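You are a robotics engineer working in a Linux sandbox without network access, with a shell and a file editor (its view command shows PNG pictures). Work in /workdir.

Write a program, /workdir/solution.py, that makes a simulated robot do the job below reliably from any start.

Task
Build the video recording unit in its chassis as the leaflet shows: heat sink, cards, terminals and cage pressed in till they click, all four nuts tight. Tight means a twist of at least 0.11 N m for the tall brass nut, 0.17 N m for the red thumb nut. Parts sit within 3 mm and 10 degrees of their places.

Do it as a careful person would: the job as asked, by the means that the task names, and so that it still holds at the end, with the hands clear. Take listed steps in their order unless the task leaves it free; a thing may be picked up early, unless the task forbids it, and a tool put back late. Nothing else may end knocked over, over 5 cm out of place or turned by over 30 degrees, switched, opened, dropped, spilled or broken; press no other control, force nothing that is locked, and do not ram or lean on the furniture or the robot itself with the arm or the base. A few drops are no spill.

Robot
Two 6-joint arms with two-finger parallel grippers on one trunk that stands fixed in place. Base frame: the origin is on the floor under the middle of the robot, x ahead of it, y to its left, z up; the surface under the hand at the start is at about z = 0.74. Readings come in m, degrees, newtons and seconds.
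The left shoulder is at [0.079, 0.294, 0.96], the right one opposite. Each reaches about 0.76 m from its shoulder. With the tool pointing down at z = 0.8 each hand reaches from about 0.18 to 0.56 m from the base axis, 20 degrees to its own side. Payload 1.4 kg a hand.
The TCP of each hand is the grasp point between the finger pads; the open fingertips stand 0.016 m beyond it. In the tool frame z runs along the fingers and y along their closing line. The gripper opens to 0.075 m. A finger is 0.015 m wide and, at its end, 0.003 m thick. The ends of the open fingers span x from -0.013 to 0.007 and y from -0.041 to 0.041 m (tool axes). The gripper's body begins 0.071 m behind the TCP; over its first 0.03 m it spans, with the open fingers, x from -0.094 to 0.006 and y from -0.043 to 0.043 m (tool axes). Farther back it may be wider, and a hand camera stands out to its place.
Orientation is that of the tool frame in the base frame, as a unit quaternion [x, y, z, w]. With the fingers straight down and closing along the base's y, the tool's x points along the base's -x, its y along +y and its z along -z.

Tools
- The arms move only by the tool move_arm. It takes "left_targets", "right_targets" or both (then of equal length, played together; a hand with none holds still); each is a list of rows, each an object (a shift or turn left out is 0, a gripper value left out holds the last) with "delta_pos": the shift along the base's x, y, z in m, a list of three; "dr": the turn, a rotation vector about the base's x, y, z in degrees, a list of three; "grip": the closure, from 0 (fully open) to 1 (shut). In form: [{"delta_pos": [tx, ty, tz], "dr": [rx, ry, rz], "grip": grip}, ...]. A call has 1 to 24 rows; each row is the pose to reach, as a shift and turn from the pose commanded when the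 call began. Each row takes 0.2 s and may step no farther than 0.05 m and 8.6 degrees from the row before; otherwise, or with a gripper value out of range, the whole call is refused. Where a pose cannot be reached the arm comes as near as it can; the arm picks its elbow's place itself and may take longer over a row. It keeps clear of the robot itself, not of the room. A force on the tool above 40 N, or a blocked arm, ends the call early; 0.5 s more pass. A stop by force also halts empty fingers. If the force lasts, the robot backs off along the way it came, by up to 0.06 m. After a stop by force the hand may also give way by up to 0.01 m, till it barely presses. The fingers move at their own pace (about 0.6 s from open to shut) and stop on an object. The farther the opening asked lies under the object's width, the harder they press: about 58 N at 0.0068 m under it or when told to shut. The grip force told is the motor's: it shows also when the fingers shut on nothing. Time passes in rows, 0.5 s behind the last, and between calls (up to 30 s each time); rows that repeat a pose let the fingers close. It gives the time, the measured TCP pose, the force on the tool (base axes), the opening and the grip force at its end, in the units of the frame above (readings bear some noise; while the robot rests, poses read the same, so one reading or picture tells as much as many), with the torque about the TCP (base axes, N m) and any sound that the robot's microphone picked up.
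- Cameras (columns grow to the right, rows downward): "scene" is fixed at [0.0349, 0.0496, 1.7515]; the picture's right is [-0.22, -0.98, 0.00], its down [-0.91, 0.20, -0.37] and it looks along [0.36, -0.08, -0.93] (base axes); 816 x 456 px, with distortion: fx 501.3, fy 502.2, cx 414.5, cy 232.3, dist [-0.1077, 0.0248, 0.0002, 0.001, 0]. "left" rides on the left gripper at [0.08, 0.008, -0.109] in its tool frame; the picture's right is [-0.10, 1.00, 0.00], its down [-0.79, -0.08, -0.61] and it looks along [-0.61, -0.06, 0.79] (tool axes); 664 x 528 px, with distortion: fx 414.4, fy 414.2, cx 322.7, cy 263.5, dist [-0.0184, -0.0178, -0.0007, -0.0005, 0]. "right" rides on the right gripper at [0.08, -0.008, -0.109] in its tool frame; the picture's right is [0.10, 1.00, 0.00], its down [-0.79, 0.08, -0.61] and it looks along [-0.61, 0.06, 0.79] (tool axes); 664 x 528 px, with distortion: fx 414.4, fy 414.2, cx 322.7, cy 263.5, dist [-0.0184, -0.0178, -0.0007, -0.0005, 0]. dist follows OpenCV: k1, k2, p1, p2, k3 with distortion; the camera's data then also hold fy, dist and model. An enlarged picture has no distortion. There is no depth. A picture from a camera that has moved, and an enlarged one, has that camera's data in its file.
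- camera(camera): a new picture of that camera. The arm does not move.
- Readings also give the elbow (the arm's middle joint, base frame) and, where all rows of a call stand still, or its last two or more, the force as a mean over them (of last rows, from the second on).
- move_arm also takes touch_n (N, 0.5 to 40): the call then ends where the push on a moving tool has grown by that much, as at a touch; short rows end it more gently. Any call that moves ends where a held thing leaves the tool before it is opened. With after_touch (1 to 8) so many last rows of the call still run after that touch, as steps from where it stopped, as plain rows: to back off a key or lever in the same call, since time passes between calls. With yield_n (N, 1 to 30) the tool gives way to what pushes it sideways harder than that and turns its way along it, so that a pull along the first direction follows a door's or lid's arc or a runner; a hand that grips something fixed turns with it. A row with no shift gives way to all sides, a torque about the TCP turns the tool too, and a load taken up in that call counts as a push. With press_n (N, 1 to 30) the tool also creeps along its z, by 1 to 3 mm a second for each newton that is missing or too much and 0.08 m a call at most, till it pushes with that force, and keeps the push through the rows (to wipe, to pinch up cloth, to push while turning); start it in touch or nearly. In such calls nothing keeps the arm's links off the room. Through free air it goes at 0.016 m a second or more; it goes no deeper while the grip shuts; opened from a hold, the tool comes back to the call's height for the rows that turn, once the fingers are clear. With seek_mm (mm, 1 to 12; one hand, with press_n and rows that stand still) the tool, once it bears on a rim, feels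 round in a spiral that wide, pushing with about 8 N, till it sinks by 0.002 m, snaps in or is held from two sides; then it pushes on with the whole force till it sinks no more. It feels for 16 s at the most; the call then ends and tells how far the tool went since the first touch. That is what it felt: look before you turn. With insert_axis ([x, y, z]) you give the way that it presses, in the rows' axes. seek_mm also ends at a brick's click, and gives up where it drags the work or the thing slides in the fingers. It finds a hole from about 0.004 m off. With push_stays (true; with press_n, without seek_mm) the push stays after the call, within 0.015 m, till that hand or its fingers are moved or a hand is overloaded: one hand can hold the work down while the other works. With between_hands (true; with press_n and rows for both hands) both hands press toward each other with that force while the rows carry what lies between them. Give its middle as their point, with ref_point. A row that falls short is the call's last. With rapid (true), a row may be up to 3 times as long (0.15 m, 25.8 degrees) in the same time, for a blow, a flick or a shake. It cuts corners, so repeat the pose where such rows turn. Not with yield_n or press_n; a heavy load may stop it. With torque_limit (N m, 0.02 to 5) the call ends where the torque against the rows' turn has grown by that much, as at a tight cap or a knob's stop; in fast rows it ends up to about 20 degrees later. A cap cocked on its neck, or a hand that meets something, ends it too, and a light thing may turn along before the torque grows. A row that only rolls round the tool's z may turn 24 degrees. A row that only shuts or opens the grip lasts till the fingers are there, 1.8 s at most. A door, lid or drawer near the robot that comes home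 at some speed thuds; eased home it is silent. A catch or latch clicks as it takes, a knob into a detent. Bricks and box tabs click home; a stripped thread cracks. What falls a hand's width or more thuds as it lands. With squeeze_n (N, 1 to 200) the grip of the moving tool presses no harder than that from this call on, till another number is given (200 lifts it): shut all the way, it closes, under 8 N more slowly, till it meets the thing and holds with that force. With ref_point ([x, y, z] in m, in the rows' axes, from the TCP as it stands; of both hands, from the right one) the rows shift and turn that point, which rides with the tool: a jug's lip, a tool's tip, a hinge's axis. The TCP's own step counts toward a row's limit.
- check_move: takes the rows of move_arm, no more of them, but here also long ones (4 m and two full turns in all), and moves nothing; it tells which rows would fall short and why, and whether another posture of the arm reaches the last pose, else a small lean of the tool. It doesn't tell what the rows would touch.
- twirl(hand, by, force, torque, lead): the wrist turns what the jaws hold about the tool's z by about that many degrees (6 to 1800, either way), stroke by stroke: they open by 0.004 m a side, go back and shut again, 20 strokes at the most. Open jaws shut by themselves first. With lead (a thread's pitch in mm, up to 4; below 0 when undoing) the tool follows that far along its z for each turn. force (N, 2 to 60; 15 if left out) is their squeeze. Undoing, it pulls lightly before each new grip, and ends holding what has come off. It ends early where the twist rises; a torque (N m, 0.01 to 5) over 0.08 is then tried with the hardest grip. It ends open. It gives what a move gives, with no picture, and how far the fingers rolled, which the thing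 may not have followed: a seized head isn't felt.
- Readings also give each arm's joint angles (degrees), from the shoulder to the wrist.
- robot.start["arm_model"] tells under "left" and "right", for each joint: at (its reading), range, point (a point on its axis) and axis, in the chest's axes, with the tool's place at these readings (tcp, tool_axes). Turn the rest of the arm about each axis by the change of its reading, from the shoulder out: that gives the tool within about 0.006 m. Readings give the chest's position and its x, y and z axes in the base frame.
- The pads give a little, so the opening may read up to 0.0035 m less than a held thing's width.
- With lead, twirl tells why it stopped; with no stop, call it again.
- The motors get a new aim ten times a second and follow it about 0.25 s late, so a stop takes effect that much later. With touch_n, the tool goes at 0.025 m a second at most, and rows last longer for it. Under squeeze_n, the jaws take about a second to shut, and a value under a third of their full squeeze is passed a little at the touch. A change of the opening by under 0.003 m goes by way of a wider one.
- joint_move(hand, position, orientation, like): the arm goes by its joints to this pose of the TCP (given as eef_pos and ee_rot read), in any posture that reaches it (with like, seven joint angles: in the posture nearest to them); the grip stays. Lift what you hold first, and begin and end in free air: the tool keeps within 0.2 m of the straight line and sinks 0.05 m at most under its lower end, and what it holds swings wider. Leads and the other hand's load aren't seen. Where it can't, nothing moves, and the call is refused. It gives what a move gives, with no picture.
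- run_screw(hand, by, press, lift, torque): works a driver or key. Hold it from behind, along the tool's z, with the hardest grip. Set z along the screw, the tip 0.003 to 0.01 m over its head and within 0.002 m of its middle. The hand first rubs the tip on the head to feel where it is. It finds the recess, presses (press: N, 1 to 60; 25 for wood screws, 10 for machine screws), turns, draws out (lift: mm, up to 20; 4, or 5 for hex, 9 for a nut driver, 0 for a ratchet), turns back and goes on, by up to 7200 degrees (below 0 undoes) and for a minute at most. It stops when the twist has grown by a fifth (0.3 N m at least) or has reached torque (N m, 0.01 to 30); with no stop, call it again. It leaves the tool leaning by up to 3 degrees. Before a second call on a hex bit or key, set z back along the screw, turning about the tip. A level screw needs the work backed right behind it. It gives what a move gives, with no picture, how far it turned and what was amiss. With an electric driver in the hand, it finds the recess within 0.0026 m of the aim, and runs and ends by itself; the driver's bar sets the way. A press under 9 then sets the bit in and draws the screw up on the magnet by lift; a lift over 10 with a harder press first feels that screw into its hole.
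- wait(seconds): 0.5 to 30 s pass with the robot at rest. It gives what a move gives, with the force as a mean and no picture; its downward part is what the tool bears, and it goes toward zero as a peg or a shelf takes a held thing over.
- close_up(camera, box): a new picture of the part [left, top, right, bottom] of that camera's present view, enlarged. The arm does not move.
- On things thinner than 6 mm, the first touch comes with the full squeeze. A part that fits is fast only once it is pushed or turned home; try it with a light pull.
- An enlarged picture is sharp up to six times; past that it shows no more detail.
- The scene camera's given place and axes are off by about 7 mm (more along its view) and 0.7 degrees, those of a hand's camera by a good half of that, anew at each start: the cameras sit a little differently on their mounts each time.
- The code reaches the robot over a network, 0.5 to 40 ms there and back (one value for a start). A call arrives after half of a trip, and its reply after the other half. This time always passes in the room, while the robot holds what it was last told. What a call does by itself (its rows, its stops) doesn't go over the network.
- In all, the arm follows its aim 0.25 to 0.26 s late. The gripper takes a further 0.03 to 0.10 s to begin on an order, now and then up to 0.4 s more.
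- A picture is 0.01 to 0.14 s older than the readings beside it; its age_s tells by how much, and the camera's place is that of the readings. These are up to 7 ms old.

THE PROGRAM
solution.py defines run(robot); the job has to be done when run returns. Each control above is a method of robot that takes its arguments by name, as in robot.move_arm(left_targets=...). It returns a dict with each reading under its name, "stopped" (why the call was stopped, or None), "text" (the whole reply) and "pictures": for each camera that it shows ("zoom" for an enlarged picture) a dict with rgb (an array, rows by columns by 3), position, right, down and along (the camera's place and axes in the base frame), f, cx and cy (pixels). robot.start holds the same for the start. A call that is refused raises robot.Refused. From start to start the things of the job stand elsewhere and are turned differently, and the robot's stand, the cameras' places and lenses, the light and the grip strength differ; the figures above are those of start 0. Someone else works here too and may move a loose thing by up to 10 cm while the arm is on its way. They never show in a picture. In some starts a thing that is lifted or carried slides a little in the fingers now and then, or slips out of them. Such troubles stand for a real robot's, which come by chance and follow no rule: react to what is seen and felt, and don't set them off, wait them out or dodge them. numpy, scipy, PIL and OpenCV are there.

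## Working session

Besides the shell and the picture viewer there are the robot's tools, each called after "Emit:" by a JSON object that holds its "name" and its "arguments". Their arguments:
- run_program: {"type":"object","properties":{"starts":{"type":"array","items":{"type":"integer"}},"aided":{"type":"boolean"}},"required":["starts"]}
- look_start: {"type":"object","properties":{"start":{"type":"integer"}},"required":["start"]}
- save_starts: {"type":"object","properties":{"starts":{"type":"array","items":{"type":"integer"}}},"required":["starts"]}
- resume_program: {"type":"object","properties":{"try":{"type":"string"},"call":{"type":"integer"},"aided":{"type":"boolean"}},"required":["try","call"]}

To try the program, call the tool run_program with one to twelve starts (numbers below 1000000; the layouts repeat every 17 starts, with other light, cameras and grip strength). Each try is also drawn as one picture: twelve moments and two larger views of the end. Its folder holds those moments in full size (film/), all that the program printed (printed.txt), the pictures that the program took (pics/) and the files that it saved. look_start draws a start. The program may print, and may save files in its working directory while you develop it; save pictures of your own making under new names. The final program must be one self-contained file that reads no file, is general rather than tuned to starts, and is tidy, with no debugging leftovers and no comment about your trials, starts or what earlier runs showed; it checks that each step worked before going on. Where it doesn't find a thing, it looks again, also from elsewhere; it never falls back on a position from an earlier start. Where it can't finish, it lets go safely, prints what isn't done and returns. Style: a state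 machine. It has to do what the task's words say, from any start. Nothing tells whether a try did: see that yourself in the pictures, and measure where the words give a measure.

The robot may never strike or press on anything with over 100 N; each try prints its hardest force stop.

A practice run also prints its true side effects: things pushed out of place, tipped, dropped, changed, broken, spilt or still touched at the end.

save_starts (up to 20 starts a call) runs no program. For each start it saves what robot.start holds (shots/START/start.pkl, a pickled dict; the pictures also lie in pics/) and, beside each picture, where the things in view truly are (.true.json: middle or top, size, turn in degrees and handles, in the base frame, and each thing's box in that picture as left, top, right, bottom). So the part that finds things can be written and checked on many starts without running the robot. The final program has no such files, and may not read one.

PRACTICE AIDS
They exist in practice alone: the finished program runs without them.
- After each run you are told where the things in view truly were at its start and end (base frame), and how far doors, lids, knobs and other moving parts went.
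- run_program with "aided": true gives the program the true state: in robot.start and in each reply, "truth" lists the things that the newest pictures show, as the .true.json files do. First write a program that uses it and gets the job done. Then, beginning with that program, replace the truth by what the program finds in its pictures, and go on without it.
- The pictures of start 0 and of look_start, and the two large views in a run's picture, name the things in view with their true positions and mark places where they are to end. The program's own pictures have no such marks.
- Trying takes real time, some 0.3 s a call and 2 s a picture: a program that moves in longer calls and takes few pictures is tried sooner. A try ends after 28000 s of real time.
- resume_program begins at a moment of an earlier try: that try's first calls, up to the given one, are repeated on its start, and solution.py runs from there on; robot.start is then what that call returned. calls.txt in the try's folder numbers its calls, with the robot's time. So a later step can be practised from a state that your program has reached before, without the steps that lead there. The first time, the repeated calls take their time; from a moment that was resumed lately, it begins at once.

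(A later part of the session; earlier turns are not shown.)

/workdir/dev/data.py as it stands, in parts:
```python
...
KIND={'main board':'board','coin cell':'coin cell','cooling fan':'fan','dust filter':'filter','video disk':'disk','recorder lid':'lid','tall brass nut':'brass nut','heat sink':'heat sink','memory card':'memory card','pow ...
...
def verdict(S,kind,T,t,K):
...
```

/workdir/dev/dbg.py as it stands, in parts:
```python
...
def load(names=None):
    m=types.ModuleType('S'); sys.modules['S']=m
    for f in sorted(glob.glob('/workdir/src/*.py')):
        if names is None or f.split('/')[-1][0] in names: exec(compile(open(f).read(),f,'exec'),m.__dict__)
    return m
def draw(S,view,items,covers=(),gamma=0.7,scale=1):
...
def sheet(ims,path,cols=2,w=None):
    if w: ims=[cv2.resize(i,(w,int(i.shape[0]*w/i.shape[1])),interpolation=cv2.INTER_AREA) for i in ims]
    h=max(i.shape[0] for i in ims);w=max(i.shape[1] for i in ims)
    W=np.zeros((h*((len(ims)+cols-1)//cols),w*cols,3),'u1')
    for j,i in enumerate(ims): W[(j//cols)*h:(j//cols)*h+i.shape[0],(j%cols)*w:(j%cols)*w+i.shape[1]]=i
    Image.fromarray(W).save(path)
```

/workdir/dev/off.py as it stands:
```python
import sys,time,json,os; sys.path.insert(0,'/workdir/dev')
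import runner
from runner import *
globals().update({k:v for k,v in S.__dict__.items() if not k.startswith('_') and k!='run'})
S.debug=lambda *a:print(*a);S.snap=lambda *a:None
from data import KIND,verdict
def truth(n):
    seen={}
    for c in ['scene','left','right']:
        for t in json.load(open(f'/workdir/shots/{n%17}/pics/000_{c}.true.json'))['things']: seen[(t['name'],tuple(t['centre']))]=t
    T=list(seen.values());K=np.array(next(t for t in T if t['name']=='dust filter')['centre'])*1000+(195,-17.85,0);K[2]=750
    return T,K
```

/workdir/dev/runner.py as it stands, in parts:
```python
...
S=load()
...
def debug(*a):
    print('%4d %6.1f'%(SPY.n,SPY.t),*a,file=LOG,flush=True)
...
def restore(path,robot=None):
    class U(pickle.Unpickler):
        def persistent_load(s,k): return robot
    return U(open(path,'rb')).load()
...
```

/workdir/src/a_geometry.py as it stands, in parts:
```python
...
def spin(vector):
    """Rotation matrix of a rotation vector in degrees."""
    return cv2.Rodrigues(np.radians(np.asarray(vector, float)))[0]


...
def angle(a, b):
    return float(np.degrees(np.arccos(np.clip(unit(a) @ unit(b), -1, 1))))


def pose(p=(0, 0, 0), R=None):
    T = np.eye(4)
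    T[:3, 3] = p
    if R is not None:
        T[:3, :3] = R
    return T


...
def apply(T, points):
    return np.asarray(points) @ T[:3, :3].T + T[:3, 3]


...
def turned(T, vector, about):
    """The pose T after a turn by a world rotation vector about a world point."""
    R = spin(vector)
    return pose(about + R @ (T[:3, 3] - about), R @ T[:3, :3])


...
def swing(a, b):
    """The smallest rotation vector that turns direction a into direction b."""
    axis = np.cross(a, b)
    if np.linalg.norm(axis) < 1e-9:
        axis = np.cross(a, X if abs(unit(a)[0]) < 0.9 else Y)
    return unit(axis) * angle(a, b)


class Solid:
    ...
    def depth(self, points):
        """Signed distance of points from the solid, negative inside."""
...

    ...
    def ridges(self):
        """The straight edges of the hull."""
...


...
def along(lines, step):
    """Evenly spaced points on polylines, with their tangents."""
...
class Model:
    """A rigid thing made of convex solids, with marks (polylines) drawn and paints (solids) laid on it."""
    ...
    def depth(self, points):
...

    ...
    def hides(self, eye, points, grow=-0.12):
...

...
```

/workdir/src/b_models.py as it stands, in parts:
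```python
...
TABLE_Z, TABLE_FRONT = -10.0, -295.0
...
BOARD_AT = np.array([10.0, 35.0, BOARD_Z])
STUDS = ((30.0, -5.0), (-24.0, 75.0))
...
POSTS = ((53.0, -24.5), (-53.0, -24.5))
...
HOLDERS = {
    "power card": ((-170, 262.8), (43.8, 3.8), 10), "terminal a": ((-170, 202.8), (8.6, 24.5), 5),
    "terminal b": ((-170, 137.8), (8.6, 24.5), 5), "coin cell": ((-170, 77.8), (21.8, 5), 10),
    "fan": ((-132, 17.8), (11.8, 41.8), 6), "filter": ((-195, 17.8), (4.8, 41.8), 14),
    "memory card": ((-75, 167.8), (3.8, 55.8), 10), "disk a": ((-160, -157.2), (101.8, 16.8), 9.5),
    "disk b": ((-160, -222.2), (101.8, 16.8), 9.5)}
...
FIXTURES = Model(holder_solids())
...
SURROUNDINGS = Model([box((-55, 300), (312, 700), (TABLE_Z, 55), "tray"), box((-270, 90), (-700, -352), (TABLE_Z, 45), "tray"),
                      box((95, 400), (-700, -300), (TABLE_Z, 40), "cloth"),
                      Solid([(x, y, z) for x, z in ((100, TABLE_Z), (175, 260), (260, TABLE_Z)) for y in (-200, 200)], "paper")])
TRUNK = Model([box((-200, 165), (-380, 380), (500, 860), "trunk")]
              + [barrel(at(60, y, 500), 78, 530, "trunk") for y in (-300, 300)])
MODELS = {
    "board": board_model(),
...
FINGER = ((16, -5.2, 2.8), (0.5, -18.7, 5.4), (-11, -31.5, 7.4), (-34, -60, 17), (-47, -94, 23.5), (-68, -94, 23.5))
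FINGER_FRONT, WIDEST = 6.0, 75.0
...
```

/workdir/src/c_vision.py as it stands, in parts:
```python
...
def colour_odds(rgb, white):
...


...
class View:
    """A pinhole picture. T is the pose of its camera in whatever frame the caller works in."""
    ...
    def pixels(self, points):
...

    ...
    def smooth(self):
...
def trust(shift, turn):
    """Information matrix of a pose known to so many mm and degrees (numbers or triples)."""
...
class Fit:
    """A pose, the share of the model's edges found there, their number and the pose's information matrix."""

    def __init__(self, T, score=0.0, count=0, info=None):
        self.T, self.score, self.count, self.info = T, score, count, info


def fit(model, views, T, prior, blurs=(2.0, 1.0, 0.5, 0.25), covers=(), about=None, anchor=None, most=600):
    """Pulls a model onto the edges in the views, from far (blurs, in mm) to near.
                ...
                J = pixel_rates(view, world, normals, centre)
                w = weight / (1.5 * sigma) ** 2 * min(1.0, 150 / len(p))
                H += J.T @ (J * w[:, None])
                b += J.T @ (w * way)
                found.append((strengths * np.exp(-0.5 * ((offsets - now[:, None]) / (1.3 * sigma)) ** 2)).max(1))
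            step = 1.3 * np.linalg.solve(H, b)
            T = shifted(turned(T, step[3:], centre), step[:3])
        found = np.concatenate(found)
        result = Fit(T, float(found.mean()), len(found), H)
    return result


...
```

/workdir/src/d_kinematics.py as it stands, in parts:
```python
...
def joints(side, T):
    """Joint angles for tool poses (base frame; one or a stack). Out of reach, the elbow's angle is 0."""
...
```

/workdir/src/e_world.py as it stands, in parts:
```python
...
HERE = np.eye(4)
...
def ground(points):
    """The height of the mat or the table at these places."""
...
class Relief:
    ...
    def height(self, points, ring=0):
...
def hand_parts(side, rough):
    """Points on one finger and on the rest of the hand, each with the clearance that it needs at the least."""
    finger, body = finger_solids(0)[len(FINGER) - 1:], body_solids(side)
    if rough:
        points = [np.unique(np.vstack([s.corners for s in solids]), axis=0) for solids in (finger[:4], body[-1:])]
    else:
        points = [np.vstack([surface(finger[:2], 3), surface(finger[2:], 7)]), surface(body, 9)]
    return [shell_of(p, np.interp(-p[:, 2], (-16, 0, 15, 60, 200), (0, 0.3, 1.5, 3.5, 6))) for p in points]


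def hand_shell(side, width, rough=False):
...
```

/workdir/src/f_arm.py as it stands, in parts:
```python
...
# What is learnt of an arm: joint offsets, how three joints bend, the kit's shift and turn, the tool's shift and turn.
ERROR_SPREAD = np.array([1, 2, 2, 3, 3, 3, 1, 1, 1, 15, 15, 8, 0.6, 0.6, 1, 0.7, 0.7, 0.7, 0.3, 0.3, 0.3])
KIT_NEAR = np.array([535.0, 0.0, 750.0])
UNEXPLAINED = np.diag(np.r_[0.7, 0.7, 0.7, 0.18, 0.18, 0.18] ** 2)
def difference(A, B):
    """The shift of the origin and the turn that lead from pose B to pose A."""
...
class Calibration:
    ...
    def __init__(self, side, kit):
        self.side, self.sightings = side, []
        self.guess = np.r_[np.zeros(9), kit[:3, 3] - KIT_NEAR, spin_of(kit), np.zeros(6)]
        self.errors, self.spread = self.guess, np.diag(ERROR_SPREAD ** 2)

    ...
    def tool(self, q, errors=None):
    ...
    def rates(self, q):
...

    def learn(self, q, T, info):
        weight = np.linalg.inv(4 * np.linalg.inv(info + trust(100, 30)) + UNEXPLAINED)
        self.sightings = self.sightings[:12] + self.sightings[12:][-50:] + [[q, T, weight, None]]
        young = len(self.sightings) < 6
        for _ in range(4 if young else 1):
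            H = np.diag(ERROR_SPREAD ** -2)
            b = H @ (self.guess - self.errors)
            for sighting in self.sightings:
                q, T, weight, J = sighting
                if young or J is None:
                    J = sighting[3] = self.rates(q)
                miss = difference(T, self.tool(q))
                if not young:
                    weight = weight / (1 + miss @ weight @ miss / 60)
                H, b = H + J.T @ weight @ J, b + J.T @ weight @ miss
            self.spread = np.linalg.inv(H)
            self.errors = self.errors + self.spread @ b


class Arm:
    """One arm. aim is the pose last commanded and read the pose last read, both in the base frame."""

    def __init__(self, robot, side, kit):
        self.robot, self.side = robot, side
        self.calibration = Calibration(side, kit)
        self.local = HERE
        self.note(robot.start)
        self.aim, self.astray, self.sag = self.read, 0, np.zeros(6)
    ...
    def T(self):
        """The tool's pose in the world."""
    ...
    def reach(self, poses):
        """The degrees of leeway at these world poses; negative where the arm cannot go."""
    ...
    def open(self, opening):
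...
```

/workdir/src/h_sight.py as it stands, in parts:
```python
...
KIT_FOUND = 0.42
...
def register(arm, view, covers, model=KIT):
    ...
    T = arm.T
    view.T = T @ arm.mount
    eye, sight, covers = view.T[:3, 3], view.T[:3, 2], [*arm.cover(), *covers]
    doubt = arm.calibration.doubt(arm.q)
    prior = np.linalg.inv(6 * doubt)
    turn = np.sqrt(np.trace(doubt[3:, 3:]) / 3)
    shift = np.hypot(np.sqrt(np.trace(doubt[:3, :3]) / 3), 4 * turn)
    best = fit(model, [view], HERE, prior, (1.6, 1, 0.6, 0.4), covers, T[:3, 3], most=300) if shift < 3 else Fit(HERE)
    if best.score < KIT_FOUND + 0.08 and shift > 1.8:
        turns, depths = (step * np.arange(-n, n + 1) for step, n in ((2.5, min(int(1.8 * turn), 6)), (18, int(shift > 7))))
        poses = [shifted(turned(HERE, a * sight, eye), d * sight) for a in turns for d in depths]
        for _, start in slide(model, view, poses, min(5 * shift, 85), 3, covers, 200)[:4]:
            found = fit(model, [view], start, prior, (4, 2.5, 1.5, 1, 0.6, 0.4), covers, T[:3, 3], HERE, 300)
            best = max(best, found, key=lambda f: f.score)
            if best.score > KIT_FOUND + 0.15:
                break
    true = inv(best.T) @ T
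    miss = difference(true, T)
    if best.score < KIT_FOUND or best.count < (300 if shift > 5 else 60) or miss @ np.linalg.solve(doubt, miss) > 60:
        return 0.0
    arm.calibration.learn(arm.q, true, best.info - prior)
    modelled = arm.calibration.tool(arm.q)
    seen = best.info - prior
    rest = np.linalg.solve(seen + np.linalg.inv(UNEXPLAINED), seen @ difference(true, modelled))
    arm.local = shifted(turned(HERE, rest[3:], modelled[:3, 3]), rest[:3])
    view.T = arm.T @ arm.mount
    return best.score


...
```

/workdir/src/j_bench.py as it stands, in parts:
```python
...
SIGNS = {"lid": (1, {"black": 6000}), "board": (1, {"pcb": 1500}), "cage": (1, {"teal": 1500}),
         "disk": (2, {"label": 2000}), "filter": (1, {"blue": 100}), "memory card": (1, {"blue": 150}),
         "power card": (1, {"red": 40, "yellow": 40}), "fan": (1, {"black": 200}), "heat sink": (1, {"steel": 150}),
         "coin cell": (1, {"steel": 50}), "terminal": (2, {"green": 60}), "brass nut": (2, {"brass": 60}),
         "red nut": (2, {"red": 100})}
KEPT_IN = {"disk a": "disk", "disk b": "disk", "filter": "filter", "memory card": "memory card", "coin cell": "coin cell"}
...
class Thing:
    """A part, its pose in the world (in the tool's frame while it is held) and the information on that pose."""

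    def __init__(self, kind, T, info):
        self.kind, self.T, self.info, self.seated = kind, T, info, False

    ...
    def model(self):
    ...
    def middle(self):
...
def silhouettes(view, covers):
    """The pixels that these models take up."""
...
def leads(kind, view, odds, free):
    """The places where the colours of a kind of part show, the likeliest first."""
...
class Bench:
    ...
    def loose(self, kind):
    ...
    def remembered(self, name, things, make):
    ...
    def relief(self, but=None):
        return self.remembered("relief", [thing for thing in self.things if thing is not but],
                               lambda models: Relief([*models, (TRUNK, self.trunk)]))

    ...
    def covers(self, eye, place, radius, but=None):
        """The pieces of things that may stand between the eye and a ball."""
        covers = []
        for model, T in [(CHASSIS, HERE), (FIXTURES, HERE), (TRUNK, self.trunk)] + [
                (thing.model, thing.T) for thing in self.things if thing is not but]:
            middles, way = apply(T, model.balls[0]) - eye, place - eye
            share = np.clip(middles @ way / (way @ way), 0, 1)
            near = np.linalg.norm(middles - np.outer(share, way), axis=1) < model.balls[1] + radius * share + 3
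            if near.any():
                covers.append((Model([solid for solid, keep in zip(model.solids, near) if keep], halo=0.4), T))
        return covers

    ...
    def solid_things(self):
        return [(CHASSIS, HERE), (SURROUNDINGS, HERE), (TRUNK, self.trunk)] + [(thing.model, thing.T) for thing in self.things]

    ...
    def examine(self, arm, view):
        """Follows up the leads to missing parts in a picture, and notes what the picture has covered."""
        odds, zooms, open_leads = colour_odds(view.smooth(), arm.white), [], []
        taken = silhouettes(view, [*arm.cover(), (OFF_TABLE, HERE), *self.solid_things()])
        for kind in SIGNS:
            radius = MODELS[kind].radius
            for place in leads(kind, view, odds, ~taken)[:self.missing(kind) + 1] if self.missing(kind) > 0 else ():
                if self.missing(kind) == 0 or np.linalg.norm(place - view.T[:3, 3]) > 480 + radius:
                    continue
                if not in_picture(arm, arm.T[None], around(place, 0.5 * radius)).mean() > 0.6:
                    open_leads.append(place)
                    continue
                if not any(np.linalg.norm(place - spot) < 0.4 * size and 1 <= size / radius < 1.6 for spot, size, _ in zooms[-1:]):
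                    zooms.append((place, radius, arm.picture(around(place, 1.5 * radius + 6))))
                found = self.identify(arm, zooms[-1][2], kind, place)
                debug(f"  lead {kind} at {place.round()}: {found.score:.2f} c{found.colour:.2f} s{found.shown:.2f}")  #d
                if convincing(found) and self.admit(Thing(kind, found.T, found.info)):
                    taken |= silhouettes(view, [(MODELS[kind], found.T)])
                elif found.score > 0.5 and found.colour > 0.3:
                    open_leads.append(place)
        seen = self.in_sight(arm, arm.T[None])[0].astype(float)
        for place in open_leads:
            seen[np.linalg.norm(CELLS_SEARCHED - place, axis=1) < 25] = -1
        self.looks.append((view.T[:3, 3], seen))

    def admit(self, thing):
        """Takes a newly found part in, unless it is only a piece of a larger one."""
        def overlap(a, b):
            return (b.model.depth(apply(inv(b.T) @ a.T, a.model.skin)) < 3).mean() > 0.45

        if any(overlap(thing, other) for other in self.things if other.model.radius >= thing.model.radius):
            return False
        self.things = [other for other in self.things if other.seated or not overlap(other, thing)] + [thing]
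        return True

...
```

View /workdir/runs/012_start2/film.png

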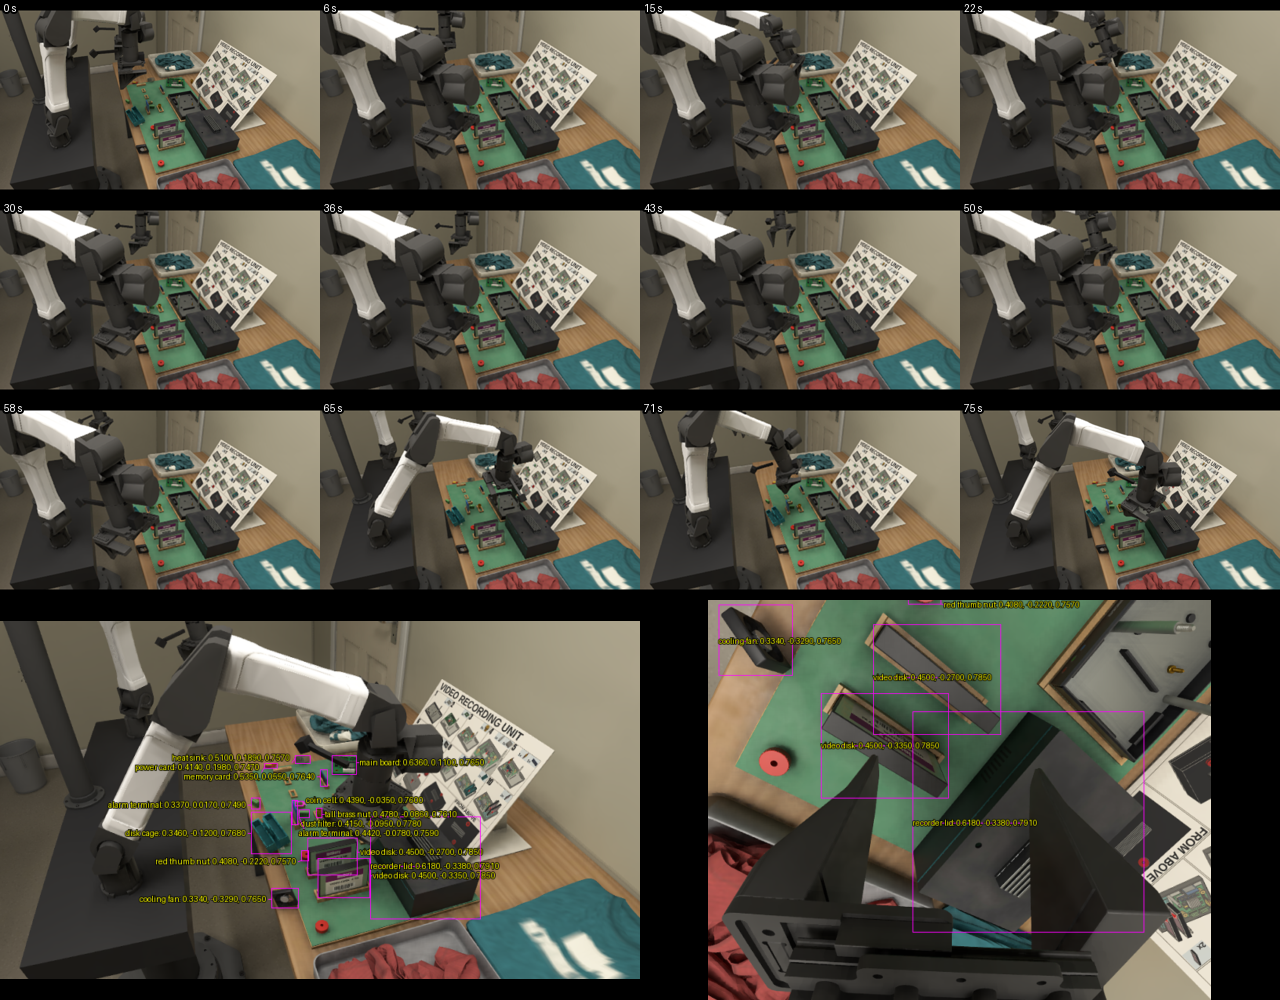

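```bash
cd /workdir; python - <<'E'
s=open('src/f_arm.py').read()
s=s.replace("ERROR_SPREAD = np.array([1, 2, 2, 3, 3, 3, 1, 1, 1, 15,","USUAL_BEND = (0.6, 0.0, 0.85)\nERROR_SPREAD = np.array([1, 1.5, 1.5, 3, 3, 4, 0.5, 0.4, 0.5, 15,")
s=s.replace("np.r_[np.zeros(9), kit","np.r_[np.zeros(6), USUAL_BEND, kit")
a=s.index("    def learn(");b=s.index("class Arm:")
s=s[:a]+'''    def learn(self, q, T, info):
        """Takes in a sighting of the tool at T. One that disagrees with all the others counts for little."""
        noise = 4 * np.linalg.inv(info + trust(100, 30)) + UNEXPLAINED
        self.sightings = self.sightings[:12] + self.sightings[12:][-45:] + [[q, T, noise, None]]
        for _ in range(4 if len(self.sightings) < 6 else 1):
            for sighting in self.sightings:
                if len(self.sightings) < 6 or sighting[3] is None:
                    sighting[3] = self.rates(sighting[0])
            misses = np.array([difference(T, self.tool(q)) for q, T, _, _ in self.sightings])
            noises, J = (np.array([sighting[k] for sighting in self.sightings]) for k in (2, 3))
            for again in range(4):
                JW = J.transpose(0, 2, 1) @ np.linalg.inv(noises)
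                self.spread = np.linalg.inv(np.diag(ERROR_SPREAD ** -2) + (JW @ J).sum(0))
                step = self.spread @ ((self.guess - self.errors) / ERROR_SPREAD ** 2 + np.einsum("kij,kj->i", JW, misses))
                rest = (misses - J @ step)[..., None]
                odd = (rest * np.linalg.solve(noises - J @ self.spread @ J.transpose(0, 2, 1), rest)).sum((1, 2))
                if len(odd) < 4 or odd.max() < 35:
                    break
                noises[odd.argmax()] *= 30
            self.errors = self.errors + step


'''+s[b:]
open('src/f_arm.py','w').write(s)
s=open('src/h_sight.py').read()
s=s.replace("    if best.score < KIT_FOUND + 0.08 and shift > 1.8:\n","    if best.score < KIT_FOUND + 0.08 and (shift > 3 or best.count > 150):\n")
s=s.replace("min(5 * shift, 85)","np.clip(5 * shift, 28, 85)")
s=s.replace('''    if best.score < KIT_FOUND or best.count < (300 if shift > 5 else 60) or miss @ np.linalg.solve(doubt, miss) > 60:
        return 0.0
''','''    odd = miss @ np.linalg.solve(doubt, miss) > 60
    debug(f"  register {best.score:.2f} n{best.count} shift {shift:.1f} miss {miss.round(1)}", "ODD" * odd)  #d
    if best.score < KIT_FOUND + 0.1 * odd or best.count < (250 if odd or shift > 5 else 60):
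        return 0.0
''').replace('"ODD" * odd','"ODD" * int(odd)')
s=s.replace("found = fit(model, [view], start, prior, (4,","found = fit(model, [view], start, prior / 6, (4,").replace("best.info - prior","best.info - 0.999 * best.prior")
open('src/h_sight.py','w').write(s.replace("best.info - 0.999 * best.prior","best.seen"))
s=open('src/c_vision.py').read()
s=s.replace('''the pose's information matrix."""

    def __init__(self, T, score=0.0, count=0, info=None):
        self.T, self.score, self.count, self.info = T, score, count, info''','''the information on the pose:
    in all, and from the pictures alone."""

    def __init__(self, T, score=0.0, count=0, info=None, seen=None):
        self.T, self.score, self.count, self.info, self.seen = T, score, count, info, seen''').replace("len(found), H)","len(found), H, H - prior)")
open('src/c_vision.py','w').write(s)
s=open('src/h_sight.py').read()
s=s.replace('''    seen = best.seen
    rest = np.linalg.solve(seen + np.linalg.inv(UNEXPLAINED), seen @ difference''','''    rest = np.linalg.solve(best.seen + np.linalg.inv(UNEXPLAINED), best.seen @ difference''')
open('src/h_sight.py','w').write(s)
s=open('src/j_bench.py').read()
s=s.replace('''    def __init__(self, kind, T, info):
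        self.kind, self.T, self.info, self.seated = kind, T, info, False''','''    def __init__(self, kind, T, info, eye=None):
        self.kind, self.T, self.info, self.eye, self.seated = kind, T, info, eye, False''')
s=s.replace("Thing(kind, found.T, found.info))","Thing(kind, found.T, found.info, view.T[:3, 3]))")
s=s.replace('''            return (b.model.depth(apply(inv(b.T) @ a.T, a.model.skin)) < 3).mean() > 0.45
''','''            return a.eye is not None and b.model.hides(apply(inv(b.T), a.eye), apply(inv(b.T) @ a.T, a.model.skin), 4).mean() > 0.7
''').replace("if other.seated or not overlap(other, thing)]","if other.seated or other.model.radius > thing.model.radius\n                       or not overlap(other, thing)]")
open('src/j_bench.py','w').write(s)
E
cat > tmp/t29.py <<'E'
import sys; sys.path.insert(0,'/workdir/dev')
from off import *
ims=[]
for n in (3,13):
  job=restore(f'runs/012_start{n}/end.pkl');print([t.middle.round() for t in job.bench.loose('red nut')])
  for s,arm in job.arms.items():
    if not arm.whites: continue
    for f in sorted(glob.glob(f'runs/012_start{n}/pics/*_{s}.json'))[1:]:
        j=json.load(open(f));j['rgb']=np.array(Image.open(f[:-4]+'png'))[...,:3]
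        v=View(j);q=joints(s,v.told@inv(arm.told_mount));T=arm.calibration.tool(q);v.T=T@arm.mount
        m=silhouettes(v,[(SURROUNDINGS,HERE)]+[(t.model,t.T) for t in job.bench.things if t.kind in('red nut','power card','disk')])
        for p in leads('red nut',v,colour_odds(v.smooth(),arm.white),~m):
            print(n,f[-14:],p);ims.append(draw(S,v,[(TRUNK,job.bench.trunk),(SURROUNDINGS,HERE)]));cv2.circle(ims[-1],tuple(v.pixels(p).astype(int).tolist()),25,(255,255,0),2)
sheet(ims[:8],'tmp/a.png',4,450)
E
rm -f tmp/a.png; OMP_NUM_THREADS=1 python tmp/t29.py
```

```text
[array([-254.,  -94.,    9.])]
3 /009_left.json [-277.5 -145.     7. ]
3 /009_left.json [-265. -125.    7.]
3 /011_left.json [-277.5 -142.5    7. ]
3 /021_left.json [-280. -150.    7.]
3 /043_left.json [-280. -150.    7.]
3 /050_left.json [-282.5 -147.5    7. ]
3 /074_left.json [-282.5 -147.5    7. ]
[array([-241.,  -38.,    7.])]
13 /009_left.json [-272.5 -197.5    7. ]
13 /009_left.json [-260.  -177.5    7. ]
13 /011_left.json [-267.5 -192.5    7. ]
13 /011_left.json [-260. -170.    7.]
13 /030_left.json [-270. -200.    7.]
13 /034_left.json [-272.5 -200.     7. ]
13 /046_left.json [-270. -200.    7.]
13 /063_left.json [-272.5 -200.     7. ]
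13 /067_left.json [-260. -200.    7.]
```

View /workdir/tmp/a.png

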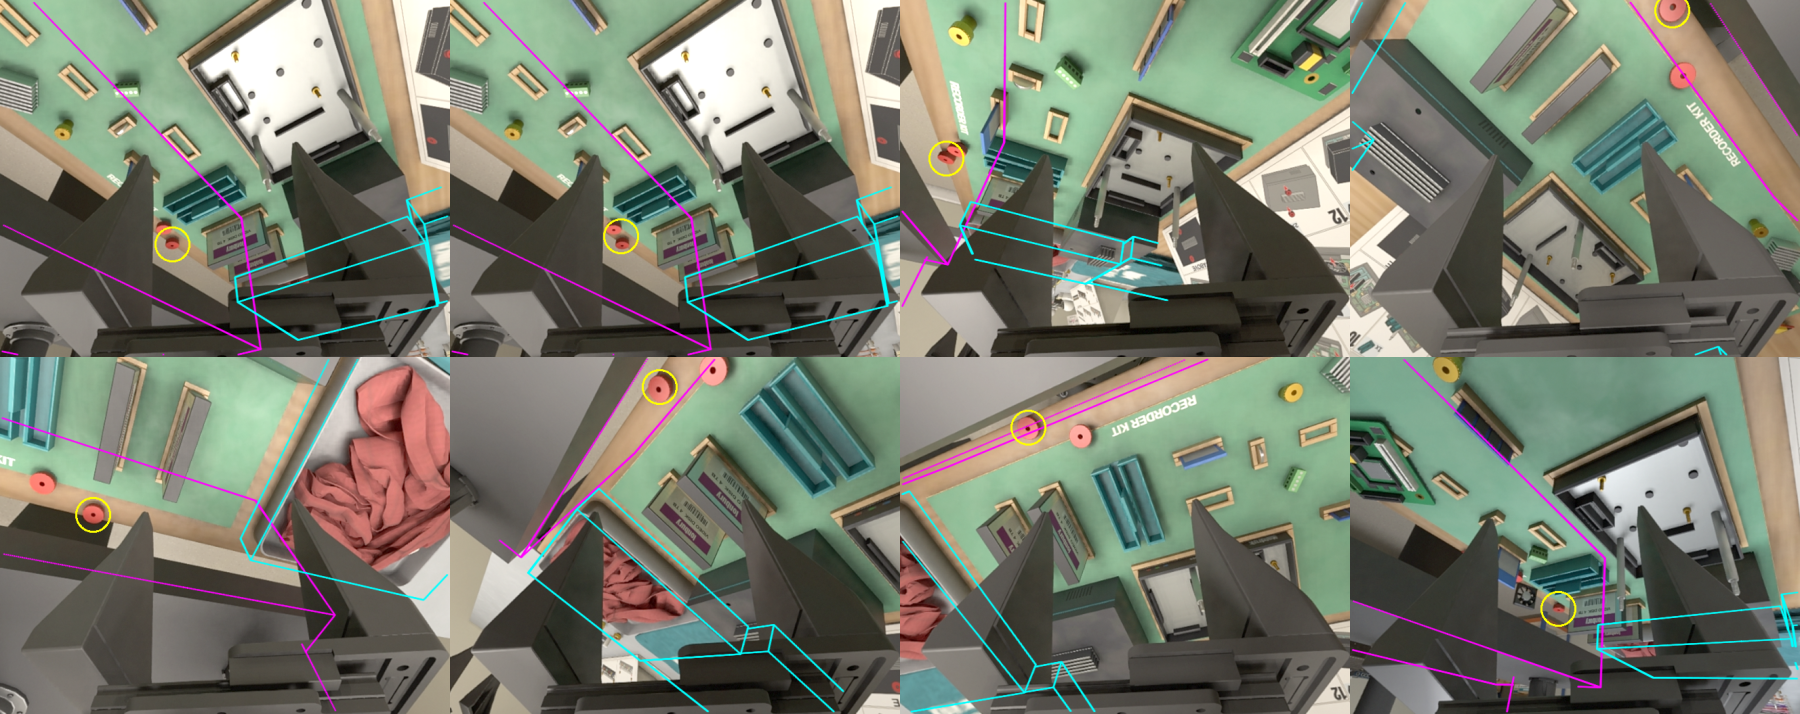

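```bash
cd /workdir; python - <<'E'
s=open('src/b_models.py').read()
s=s.replace('''MODELS = {''','''TRUNK_SEEN = Model([box((-200, 138), (-360, 360), (700, 835), "trunk")])
MODELS = {''')
open('src/b_models.py','w').write(s)
s=open('src/j_bench.py').read()
s=s.replace("(FIXTURES, HERE), (TRUNK, self.trunk)]","(FIXTURES, HERE), (TRUNK_SEEN, self.trunk)]").replace("(SURROUNDINGS, HERE), (TRUNK, self.trunk)]","(SURROUNDINGS, HERE), (TRUNK_SEEN, self.trunk)]")
s=s.replace('''self.remembered("relief", [thing''','''self.remembered(("relief", but is None), [thing''')
open('src/j_bench.py','w').write(s)
s=open('src/e_world.py').read()
s=s.replace('''        points = [np.unique(np.vstack([s.corners for s in solids]), axis=0) for solids in (finger[:4], body[-1:])]
''','''        points = [np.unique(np.vstack([s.corners for s in solids]), axis=0) for solids in (finger[:4], body[:1] + body[3:])]
        points[0] = np.vstack([points[0], along([r for s in finger[:4] for r in s.ridges() if np.ptp(r[:, 2]) > 1], 9)[0]])
''')
open('src/e_world.py','w').write(s)
E
cat > src/k_plan.py <<'E'

# ---------------------------------------------------------------------------------------------- choosing grasps

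# Where each part may be gripped: closing axis, the box between the two faces, and what such a grip costs extra.
HANDLES = {
    "board": [(1, (-12, 6), (-30, -18), (2, 14.7), 0), (0, (-12, 6), (-30, -18), (2, 14.7), 0.5),
              (1, (-12, 12), (37.8, 46.2), (2, 8.6), 3), (0, (-42.2, -33.8), (-16, 16), (2, 8.7), 3)],
    "brass nut": [(1, (-0.5, 0.5), (-8, 8), (13.5, 21.5), 0)],
    "red nut": [(1, (-0.5, 0.5), (-12, 12), (5.5, 13.5), 0)],
    "coin cell": [(1, (-7, 7), (-1.6, 1.6), (5, 19), 0), (0, (-10, 10), (-1.6, 1.6), (8, 12), 3)],
    "heat sink": [(1, (-16, 16), (-16, 16), (0, 18.3), 0), (0, (-16, 16), (-16, 16), (0, 18.3), 0.7)],
    "power card": [(1, (-8, 8), (-5, 5), (10.8, 28.8), 0), (0, (-21, 21), (-1, 1), (0, 32), 0.5)],
    "memory card": [(1, (-1, 1), (-27, 27), (0, 28), 0.5), (0, (-2.2, 2.2), (-12, 12), (10, 25), 0)],
    "terminal": [(1, (-5, 5), (-12, 12), (6, 18), 0), (0, (-5, 5), (-12, 12), (6, 18), 0)],
    "fan": [(1, (-5, 5), (-20, 20), (0, 40), 0), (0, (-5, 5), (-20, 20), (0, 40), 0.5)],
    "filter": [(1, (-1.5, 1.5), (-20, 20), (0, 56), 0.5), (0, (-1.5, 1.5), (-15, 15), (42, 56), 0)],
    "cage": [(1, (-22, 22), (-1.9, 1.9), (20, 40), 0), (1, (-20, 20), (-27, 27), (5, 22), 2)],
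    "disk": [(1, (-25, 25), (-7.5, 7.5), (40, 70), 0)],
    "lid": [(0, (-13, 13), (-24, 24), (67, 83), 0)]}
# The axes that may point up when a part is laid down on the way, and the holders that keep it upright.
RESTS = {"board": [Z], "brass nut": [Z, X, -Z], "red nut": [Z, X, -Z], "coin cell": [Y], "heat sink": [Z, X, Y],
         "power card": [Y], "memory card": [X], "terminal": [Z, X, Y], "fan": [Z, X], "filter": [X], "cage": [Z],
         "disk": [], "lid": [Z]}
STANDS = {"power card": ["power card"], "memory card": ["memory card"], "coin cell": ["coin cell"], "filter": ["filter"],
          "disk": ["disk a", "disk b"]}
PICK_GAP, RELEASE_GAP, LEAST_ROOM, REGRASP = 3.5, 2.2, 0.6, 6.0


class Grips:
    """Tool poses in a part's frame, with their widths and costs. Those of a group have the same orientation."""

    def __init__(self, poses, width, cost, group):
        self.poses, self.width, self.cost, self.group = map(np.array, (poses, width, cost, group))
        self.first = np.flatnonzero(np.diff(self.group, prepend=-1))

    def least(self, values):
        return np.minimum.reduceat(values, self.first)


@functools.lru_cache(2)
def grips_of(kind):
    """All ways to lay the finger pads on a handle; a wide patch of contact near the part's middle is cheap."""
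    rows = []
    for axis, *ranges, extra in HANDLES[kind]:
        closing, (across, height) = np.eye(3)[axis], [np.linspace(*ranges[k], int(np.ptp(ranges[k])) + 1) for k in (1 - axis, 2)]
        face = np.mean(ranges[axis]) * closing + np.array([a * np.eye(3)[1 - axis] + h * Z for a in across for h in height])
        middle = face.mean(0)
        for sign, turn in itertools.product((1, -1), range(0, 360, 3)):
            z = spin(turn * closing) @ -Z
            if z[2] > -0.4 and kind in ("board", "cage", "disk", "lid"):
                continue
            R = np.array([np.cross(sign * closing, z), sign * closing, z]).T
            local = (face - middle) @ R
            near = local[:, 2].min()
            places = np.array([(x, 0, near + depth - 16) for depth in (6, 8, 10, 12.5, 15, 18, 22, 27) for x in (-6, -3, 0, 3, 6, 10, 14)])
            x, z = (local[:, k] - places[:, k, None] for k in (0, 2))
            on = (x < FINGER_FRONT - 1.5) & (z < 14.5) & (z > -12) & (x > FINGER[0][1] + 2 + 0.87 * (z - 16))
            count = np.maximum(on.sum(1), 1)
            centre = on @ face / count[:, None]
            spread = np.sqrt(np.maximum(on @ (face ** 2).sum(1) / count - (centre ** 2).sum(1), 1e-6))
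            off = np.abs(centre[:, 1 - axis] - middle[1 - axis])
            rim = np.abs((on * x).sum(1) / count + 2)
            cost = extra + (2.6 / spread) ** 2 + (off / 7) ** 2 + (rim / 9) ** 2
            group = rows[-1][3] + 1 if rows else 0
            rows += [(pose(middle + R @ p, R), np.ptp(ranges[axis]), c, group) for p, c in zip(places, cost) if c < extra + 4.5]
    return Grips(*zip(*rows))


def twins(kind, T):
    """All poses in which a part looks just as at T."""
    if kind not in ROUND:
        return np.array([T @ pose(R=S) for S in SYMMETRIES.get(kind, HALF_TURN[:1])])
    axis, middle = ROUND[kind], MODELS[kind].middle
    poses = np.array([T @ turned(HERE, a * axis, middle) for a in range(360)])
    level = np.abs(poses[:, 2, 1 if axis[2] else 0])
    if axis[2] and abs(T[2, 2]) > 0.94:
        return poses[::10]
    order = np.argsort(np.where((level <= np.roll(level, 1)) & (level <= np.roll(level, -1)), level, 9))[:2]
    return poses[order] if axis[2] or abs(T[2, 1]) < 0.9 else poses[::15]


def posture_cost(arm, tools):
    """Joints near their limits, a leaning hand and a camera that looks along the table all cost."""
    spare = arm.reach(tools)
    lean, sight = (np.degrees(np.arccos(np.clip(-tools[..., 2, :3] @ axis, -1, 1))) for axis in (Z, arm.mount[:3, 2]))
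    cost = (np.maximum(12 - spare, 0) / 6) ** 2 + (lean / 60) ** 2 + (np.maximum(sight - 55, 0) / 22) ** 2
    return np.where((spare > LEEWAY) & (lean < 70), cost, np.inf)


def room_cost(room, gap_):
    return np.where(room > LEAST_ROOM, (np.maximum(min(gap_, 3) - room, 0) / 1.3) ** 2, np.inf)


class Site:
    """What it costs an arm to hold a part at any of some poses with each grip. The costs start as lower bounds."""

    def __init__(self, arm, relief, grips, poses, gap_, wanted=True, extra=0.0):
        self.arm, self.relief, self.grips, self.poses, self.gap = arm, relief, grips, poses, gap_
        self.base = np.full((len(poses), len(grips.cost)), np.inf)
        for row, T, more in zip(self.base, poses, np.broadcast_to(extra, len(poses))):
            tools = T @ grips.poses[grips.first]
            slope = np.degrees(np.arcsin(np.abs(tools[:, 2, 1]).clip(0, 1)))
            rough = np.where((slope < 32) & (arm.reach(tools) > -6) & (tools[:, 2, 2] < -0.3), (slope / 16) ** 2, np.inf)
            some = np.flatnonzero(np.isfinite(rough[grips.group]) & wanted)
            row[some] = posture_cost(arm, T @ grips.poses[some]) + rough[grips.group[some]] + more
        self.cost, self.sure = self.base.copy(), ~np.isfinite(self.base)
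        self.measure(*np.nonzero(~self.sure), True)

    def measure(self, k, i, rough=False):
        for width in np.unique(self.grips.width[i]):
            some = (self.grips.width[i] == width) & ~self.sure[k, i]
            a, b = k[some], i[some]
            room = self.relief.room(self.poses[a] @ self.grips.poses[b], hand_shell(self.arm.side, width + 2 * self.gap, rough))
            self.cost[a, b] = self.base[a, b] + room_cost(room, self.gap)
            self.sure[a, b] = not rough


def cheapest(sites, extra=0.0, bound=np.inf):
    """The cheapest grip that serves at all the sites: its cost, its number and the part's pose at each site."""
    for _ in range(30):
        total = sites[0].grips.cost + extra + sum(site.cost.min(0) for site in sites)
        best = np.argsort(total)[:24]
        best = best[total[best] < bound]
        choices = [site.cost[:, best].argmin(0) for site in sites]
        sure = np.all([site.sure[k, best] for site, k in zip(sites, choices)], 0)
        if not len(best):
            break
        n = sure.argmax()
        if sure[n] and total[best[n]] < total[best[0]] + 0.3:
            return total[best[n]], best[n], [site.poses[k[n]] for site, k in zip(sites, choices)]
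        for site, k in zip(sites, choices):
            site.measure(k, best)
    return np.inf, None, None


def on_ground(model, R):
    """The pose with that orientation in which the part touches z = 0 with its middle over the origin."""
    return pose(-(R @ model.middle) * (1, 1, 0) - (model.corners @ R[2]).min() * Z, R)


class Rest:
    """One way of putting a part down, and the places (frames on the ground) where there is room for it."""

    def __init__(self, kind, relief, rng, up=None, holder=None):
        model, R = MODELS[kind], np.eye(3) if holder else spin(swing(up, Z))
        self.holder, self.T = holder, on_ground(model, R)
        angles = np.array([(0, 0, 0)] + [a * axis for axis in (X, Y) for a in (-6, -3, 3, 6)], float)
        angles = angles[:1] if model.radius > 45 else angles * (0.7 if holder else 1)
        self.leans = np.array([on_ground(model, spin(a) @ R) for a in angles])
        self.leans[:, :2, 3] *= not holder
        self.lean_costs = (np.linalg.norm(angles, axis=1) / (3 if holder else 5)) ** 2
        if holder:
            self.places = np.array([pose((*HOLDERS[holder][0], 0), R) for R in HALF_TURN])
            if (relief.height(self.places[:1, :3, 3]) > 1).any():
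                self.places = self.places[:0]
            return
        corners = apply(self.T, model.corners)
        foot = np.array([(x, y, 0) for x, y in itertools.product(
            *(np.linspace(a, b, int((b - a) / 9) + 2) for a, b in zip(corners.min(0)[:2], corners.max(0)[:2])))])
        count = 4000 if model.radius < 45 else 12000
        places = np.tile(HERE, (count, 1, 1))
        places[:, :3, :3] = Rotation.from_rotvec(np.outer(rng.integers(0, 24, count) * 15, Z), degrees=True).as_matrix()
        places[:, :2, 3] = rng.uniform((TABLE_FRONT + 25, -335), (90, 390), (count, 2))
        places[:, 2, 3] = ground(places[:, :3, 3])
        for points in (foot[[0, -1, len(foot) // 2]], foot):
            points = points @ places[:, :3, :3].transpose(0, 2, 1) + places[:, None, :3, 3]
            edge = np.min([ground(points + 9 * d) for d in (X, -X, Y, -Y)], 0)
            flat = (relief.height(points, 5) < points[..., 2] + 0.5) & (edge == points[..., 2]) & (points[..., 0] > TABLE_FRONT + 15)
            places = places[flat.all(1)]
        self.places = places[:450]

    def ground_costs(self, grips):
        """For each grip: what the ground alone makes it cost to take the part up, and to put it down."""
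        costs = []
        for T in self.leans:
            tools, cost = T @ grips.poses, np.full(len(grips.cost), np.inf)
            for width in np.unique(grips.width):
                some = (grips.width == width) & (np.abs(tools[:, 2, 1]) < 0.02) & (tools[:, 2, 2] < -0.3)
                shell = hand_shell("left", width, True)
                cost[some] = room_cost((tools[some, 2, :3] @ shell[:, :3].T - shell[:, 3]).min(1) + tools[some, 2, 3], 3)
            costs.append(cost)
        return costs[0], np.min(costs + self.lean_costs[:, None], 0)

    def place_costs(self, arm, relief, grips, useful):
        """Rough costs for each place and each useful group of grips."""
        costs = np.full((len(self.places), len(grips.first)), np.inf)
        tools = self.places[:, None] @ self.T @ grips.poses[grips.first[useful]]
        some = posture_cost(arm, tools)
        free = np.isfinite(some)
        tools = tools[free]
        tools[:, 2, 3] += 6
        some[free] += np.where(relief.room(tools, hand_shell(arm.side, 30, True)[::5]) > 0, 0, np.inf)
        costs[:, useful] = some
        return costs


class Move:
    """An arm takes a part with a grip and carries it from one pose to another: its seat, a holder or the ground."""

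    def __init__(self, side, grips, number, start, end, onto):
        self.side, self.grip, self.width = side, grips.poses[number], grips.width[number]
        self.start, self.end, self.onto = start, end, onto


def rests_of(kind, relief, rng):
    rests = [Rest(kind, relief, rng, up=up) for up in RESTS[kind]]
    return [rest for rest in rests + [Rest(kind, relief, rng, holder=name) for name in STANDS.get(kind, ())] if len(rest.places)]


def plan(bench, arms, thing, seats, prices, rng):
    """The next move that brings a part toward one of its seats. prices: extra costs for each arm and for a regrasp."""
    grips, relief = grips_of(thing.kind), bench.relief(thing)
    goals = np.vstack([twins(thing.kind, seat) for seat in seats])
    pick = {side: Site(arm, bench.relief(), grips, twins(thing.kind, thing.T), PICK_GAP, extra=prices[side]) for side, arm in arms.items()}
    seat = {side: Site(arm, relief, grips, goals, RELEASE_GAP) for side, arm in arms.items()}
    least, move = np.inf, None
    for side in arms:
        cost, number, poses = cheapest([pick[side], seat[side]], bound=least)
        if cost < least:
            least, move = cost, Move(side, grips, number, *poses, "seat")
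    debug(f"  direct {least:.1f}; pick", [round(cheapest([s])[0], 1) for s in pick.values()], "seat", [round(cheapest([s])[0], 1) for s in seat.values()])  #d
    step = prices["regrasp"]
    if least < step + 3:
        return least, move
    rests = rests_of(thing.kind, relief, rng)
    grounds = [rest.ground_costs(grips) for rest in rests]
    tables = [{side: rest.place_costs(arm, relief, grips, np.isfinite(grips.least(down))) for side, arm in arms.items()}
              for rest, (_, down) in zip(rests, grounds)]

    def over_places(table, costs):
        return np.min([(table[side] + grips.least(grips.cost + costs[side])).min(1) for side in arms], 0)

    onward = {side: np.full(len(grips.cost), np.inf) for side in arms}
    for again in range(3):
        ahead = [over_places(table, {side: up + np.minimum(seat[side].cost.min(0), onward[side]) for side in arms})
                 for table, (up, _) in zip(tables, grounds)]
        for side in arms if again < 2 and rests else ():
            onward[side] = step + 1 + np.min([down + (table[side] + value[:, None]).min(0)[grips.group]
                                              for table, value, (_, down) in zip(tables, ahead, grounds)], 0)
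    offers = sorted((total, n, j) for n, (table, value, (_, down)) in enumerate(zip(tables, ahead, grounds))
                    for j, total in enumerate(step + value + over_places(table, {s: down + pick[s].cost.min(0) for s in arms})))
    good = 0
    for total, n, j in offers[:70]:
        if total > least - 0.5 or good >= 12:
            break
        rest, (up, down) = rests[n], grounds[n]
        place, first, then = rest.places[j], (np.inf, None), np.inf
        for side, arm in arms.items():
            site = Site(arm, relief, grips, place @ rest.leans, PICK_GAP, np.isfinite(down + pick[side].cost.min(0)), rest.lean_costs)
            cost, number, poses = cheapest([pick[side], site], bound=min(first[0], least - step))
            if cost < first[0]:
                first = cost, Move(side, grips, number, *poses, rest.holder or "ground")
        for side, arm in arms.items() if first[1] else ():
            site = Site(arm, relief, grips, (place @ rest.T)[None], PICK_GAP, np.isfinite(up), 0.5 * (side != first[1].side))
            then = min(then, cheapest([site, seat[side]], bound=then)[0])
            then = min(then, cheapest([site], onward[side], then)[0])
        good += np.isfinite(then)
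        if first[0] + step + then < least:
            least, move = first[0] + step + then, first[1]
            move.rest = place @ rest.T
    return least, move
E
cat > tmp/t30.py <<'E'
import sys; sys.path.insert(0,'/workdir/dev')
from off import *
S.debug=lambda *a:out.append(' '.join(map(str,a)).replace('np.float64','').replace('  ','')) if V else None
V=len(sys.argv)>2
B=pose(BOARD_AT)
STEPS=[('board',B)]+[('brass nut',pose((*s,10.6))) for s in STUDS]+[('coin cell',pose((-6,-5,10.6))),('heat sink',pose((6,39,11.5))),('power card',pose((20,77,10.6))),('memory card',pose((-28,27,10.6))),('terminal',pose((46,57,10.6))),('terminal',pose((46,25,10.6))),('fan',pose((-48,40,5))),('filter',pose((-58,40,5))),('cage',pose((0,-60,5))),('disk',pose((0,-44,7.3))),('disk',pose((0,-76,7.3))),('lid',pose((0,0,17)))]+[('red nut',pose((*p,84))) for p in POSTS]
for n in map(int,sys.argv[1].split(',')):
    job=restore(f'runs/012_start{n}/end.pkl');b=job.bench;rng=np.random.default_rng(0);T,K=truth(n);t0=time.time()
    for t in list(b.things):
        if t.kind!='red nut' and t.kind not in KEPT_IN.values() and min(verdict(S,t.kind,t.T,x,K)[0] for x in T if KIND.get(x['name'])==t.kind)>25: b.things.remove(t)
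    if n==3: b.things.append(Thing('red nut',pose((-281,-148,-10)),None))
    if n==13: b.things.append(Thing('red nut',pose((-272,-200,-10)),None))
    print('==',n,(K-(560,-13,750)).round())
    line=[]
    for kind,seat in STEPS:
        if not b.loose(kind): continue
        th=b.loose(kind)[0];out=[]
        for k in range(5):
            c,m=plan(b,job.arms,th,[seat],dict(left=0,right=0,regrasp=6),rng)
            if m is None: out.append('FAIL at %s up %s'%(th.middle.round(),th.T[2,:3]));break
            A,E=m.start@m.grip,m.end@m.grip
            out.append('%.0f%s w%d %d>%d%s'%(c,m.side[0],m.width,angle(A[:3,2],-Z),angle(E[:3,2],-Z),'' if m.onto=='seat' else ' '+m.onto[:4]))
            if m.onto=='seat': break
            th.T=m.rest
        th.T=seat;th.seated=True
        line.append(kind[:4]+'['+'; '.join(out)+']')
    print(*line,'%.0fs'%(time.time()-t0),flush=True)
E
export OMP_NUM_THREADS=1; (python tmp/t30.py 0,1,3 > tmp/oA 2>&1 & python tmp/t30.py 2,13 > tmp/oB 2>&1; wait); cat tmp/oA tmp/oB
```

```text
== 0 [0. 0. 0.]
boar[5l w12 26>27] bras[2l w16 29>29] bras[4l w16 35>36] coin[2l w3 27>27] heat[3l w32 33>32] powe[1l w10 20>21] memo[1l w4 21>21] term[FAIL at [-205.  191.    9.] up [ 0. -0.  1.]] term[10r w10 2>3 grou; 3l w24 32>32] fan[23l w40 8>11 grou; 10l w40 39>47 grou; 1l w40 11>11] filt[0l w3 8>8] cage[1r w3 20>21] disk[1r w15 23>23] disk[1r w15 21>21] lid[14r w26 6>5 grou; 6r w26 48>48] red [3r w24 34>36] red [1r w24 16>14] 40s
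== 1 [50. 50.  0.]
boar[7l w8 23>23] bras[3l w16 35>36] bras[3l w16 29>30] coin[FAIL at [-170.   78.   10.] up [0. 0. 1.]] heat[3l w32 27>26] powe[25l w42 9>8 grou; 16l w42 41>48 powe; 2l w10 26>26] memo[2l w4 26>26] term[FAIL at [-271.  292.    2.] up [-0.  1. -0.]] term[5l w24 39>39] fan[1l w40 17>18] filt[1l w3 21>21] cage[4r w3 35>36] disk[3l w15 39>39] disk[2r w15 36>36] lid[FAIL at [   0. -219.   41.] up [-0.  0.  1.]] red [6l w24 44>45] red [3r w24 29>29] 19s
== 3 [-100.  100.    0.]
boar[1l w18 14>14] bras[1l w16 8>8] bras[FAIL at [-217.  332.    1.] up [ 0.    0.01 -1.  ]] coin[15l w3 5>5 coin; 15l w3 5>5 coin; 15l w3 5>5 coin; 15l w3 5>5 coin; 15l w3 5>5 coin] heat[1l w32 9>8] powe[19l w42 12>14 grou; 7l w42 32>57] memo[1l w4 21>21] term[1l w10 12>11] term[1l w10 23>23] fan[0l w40 8>8] filt[0l w3 0>0] cage[0l w3 6>5] disk[0l w15 2>2] disk[0l w15 2>2] lid[1r w26 23>23] red [1l w24 2>3] red [FAIL at [-281. -148.   -3.] up [0. 0. 1.]] 26s
== 2 [  50. -100.    0.]
boar[15l w18 47>48 grou; 5r w12 27>27] bras[3r w16 35>36] bras[FAIL at [128. 221.   1.] up [-0.  0.  1.]] coin[2r w3 21>21] heat[9l w32 33>48] powe[FAIL at [-212.  319.   -5.] up [0.25 0.97 0.04]] memo[20l w4 12>12 memo; 20l w4 12>12 memo; 20l w4 12>12 memo; 20l w4 12>12 memo; 20l w4 12>12 memo] term[FAIL at [-168.   34.    9.] up [-0. -0.  1.]] fan[5l w40 42>39] filt[1r w3 3>3] cage[3r w3 22>21] disk[1r w15 21>21] disk[1r w15 21>21] lid[FAIL at [   8. -222.   41.] up [ 0. -0.  1.]] red [4r w24 35>36] red [1r w24 6>5] 29s
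== 13 [-100.   50.    0.]
boar[3l w18 13>12] bras[1l w16 8>8] bras[1l w16 5>5] coin[15l w3 5>5 coin; 15l w3 5>5 coin; 15l w3 5>5 coin; 15l w3 5>5 coin; 15l w3 5>5 coin] heat[2l w32 5>5] powe[FAIL at [-270.   20.   -2.] up [0.28 0.96 0.03]] memo[1l w4 21>21] term[2l w10 11>11] term[8l w24 32>57] fan[1l w40 6>5] filt[0l w3 0>0] cage[0r w3 5>5] disk[0l w15 5>5] disk[0r w15 5>5] lid[1r w26 20>21] red [1l w24 14>14] red [1r w24 5>5] 25s
```

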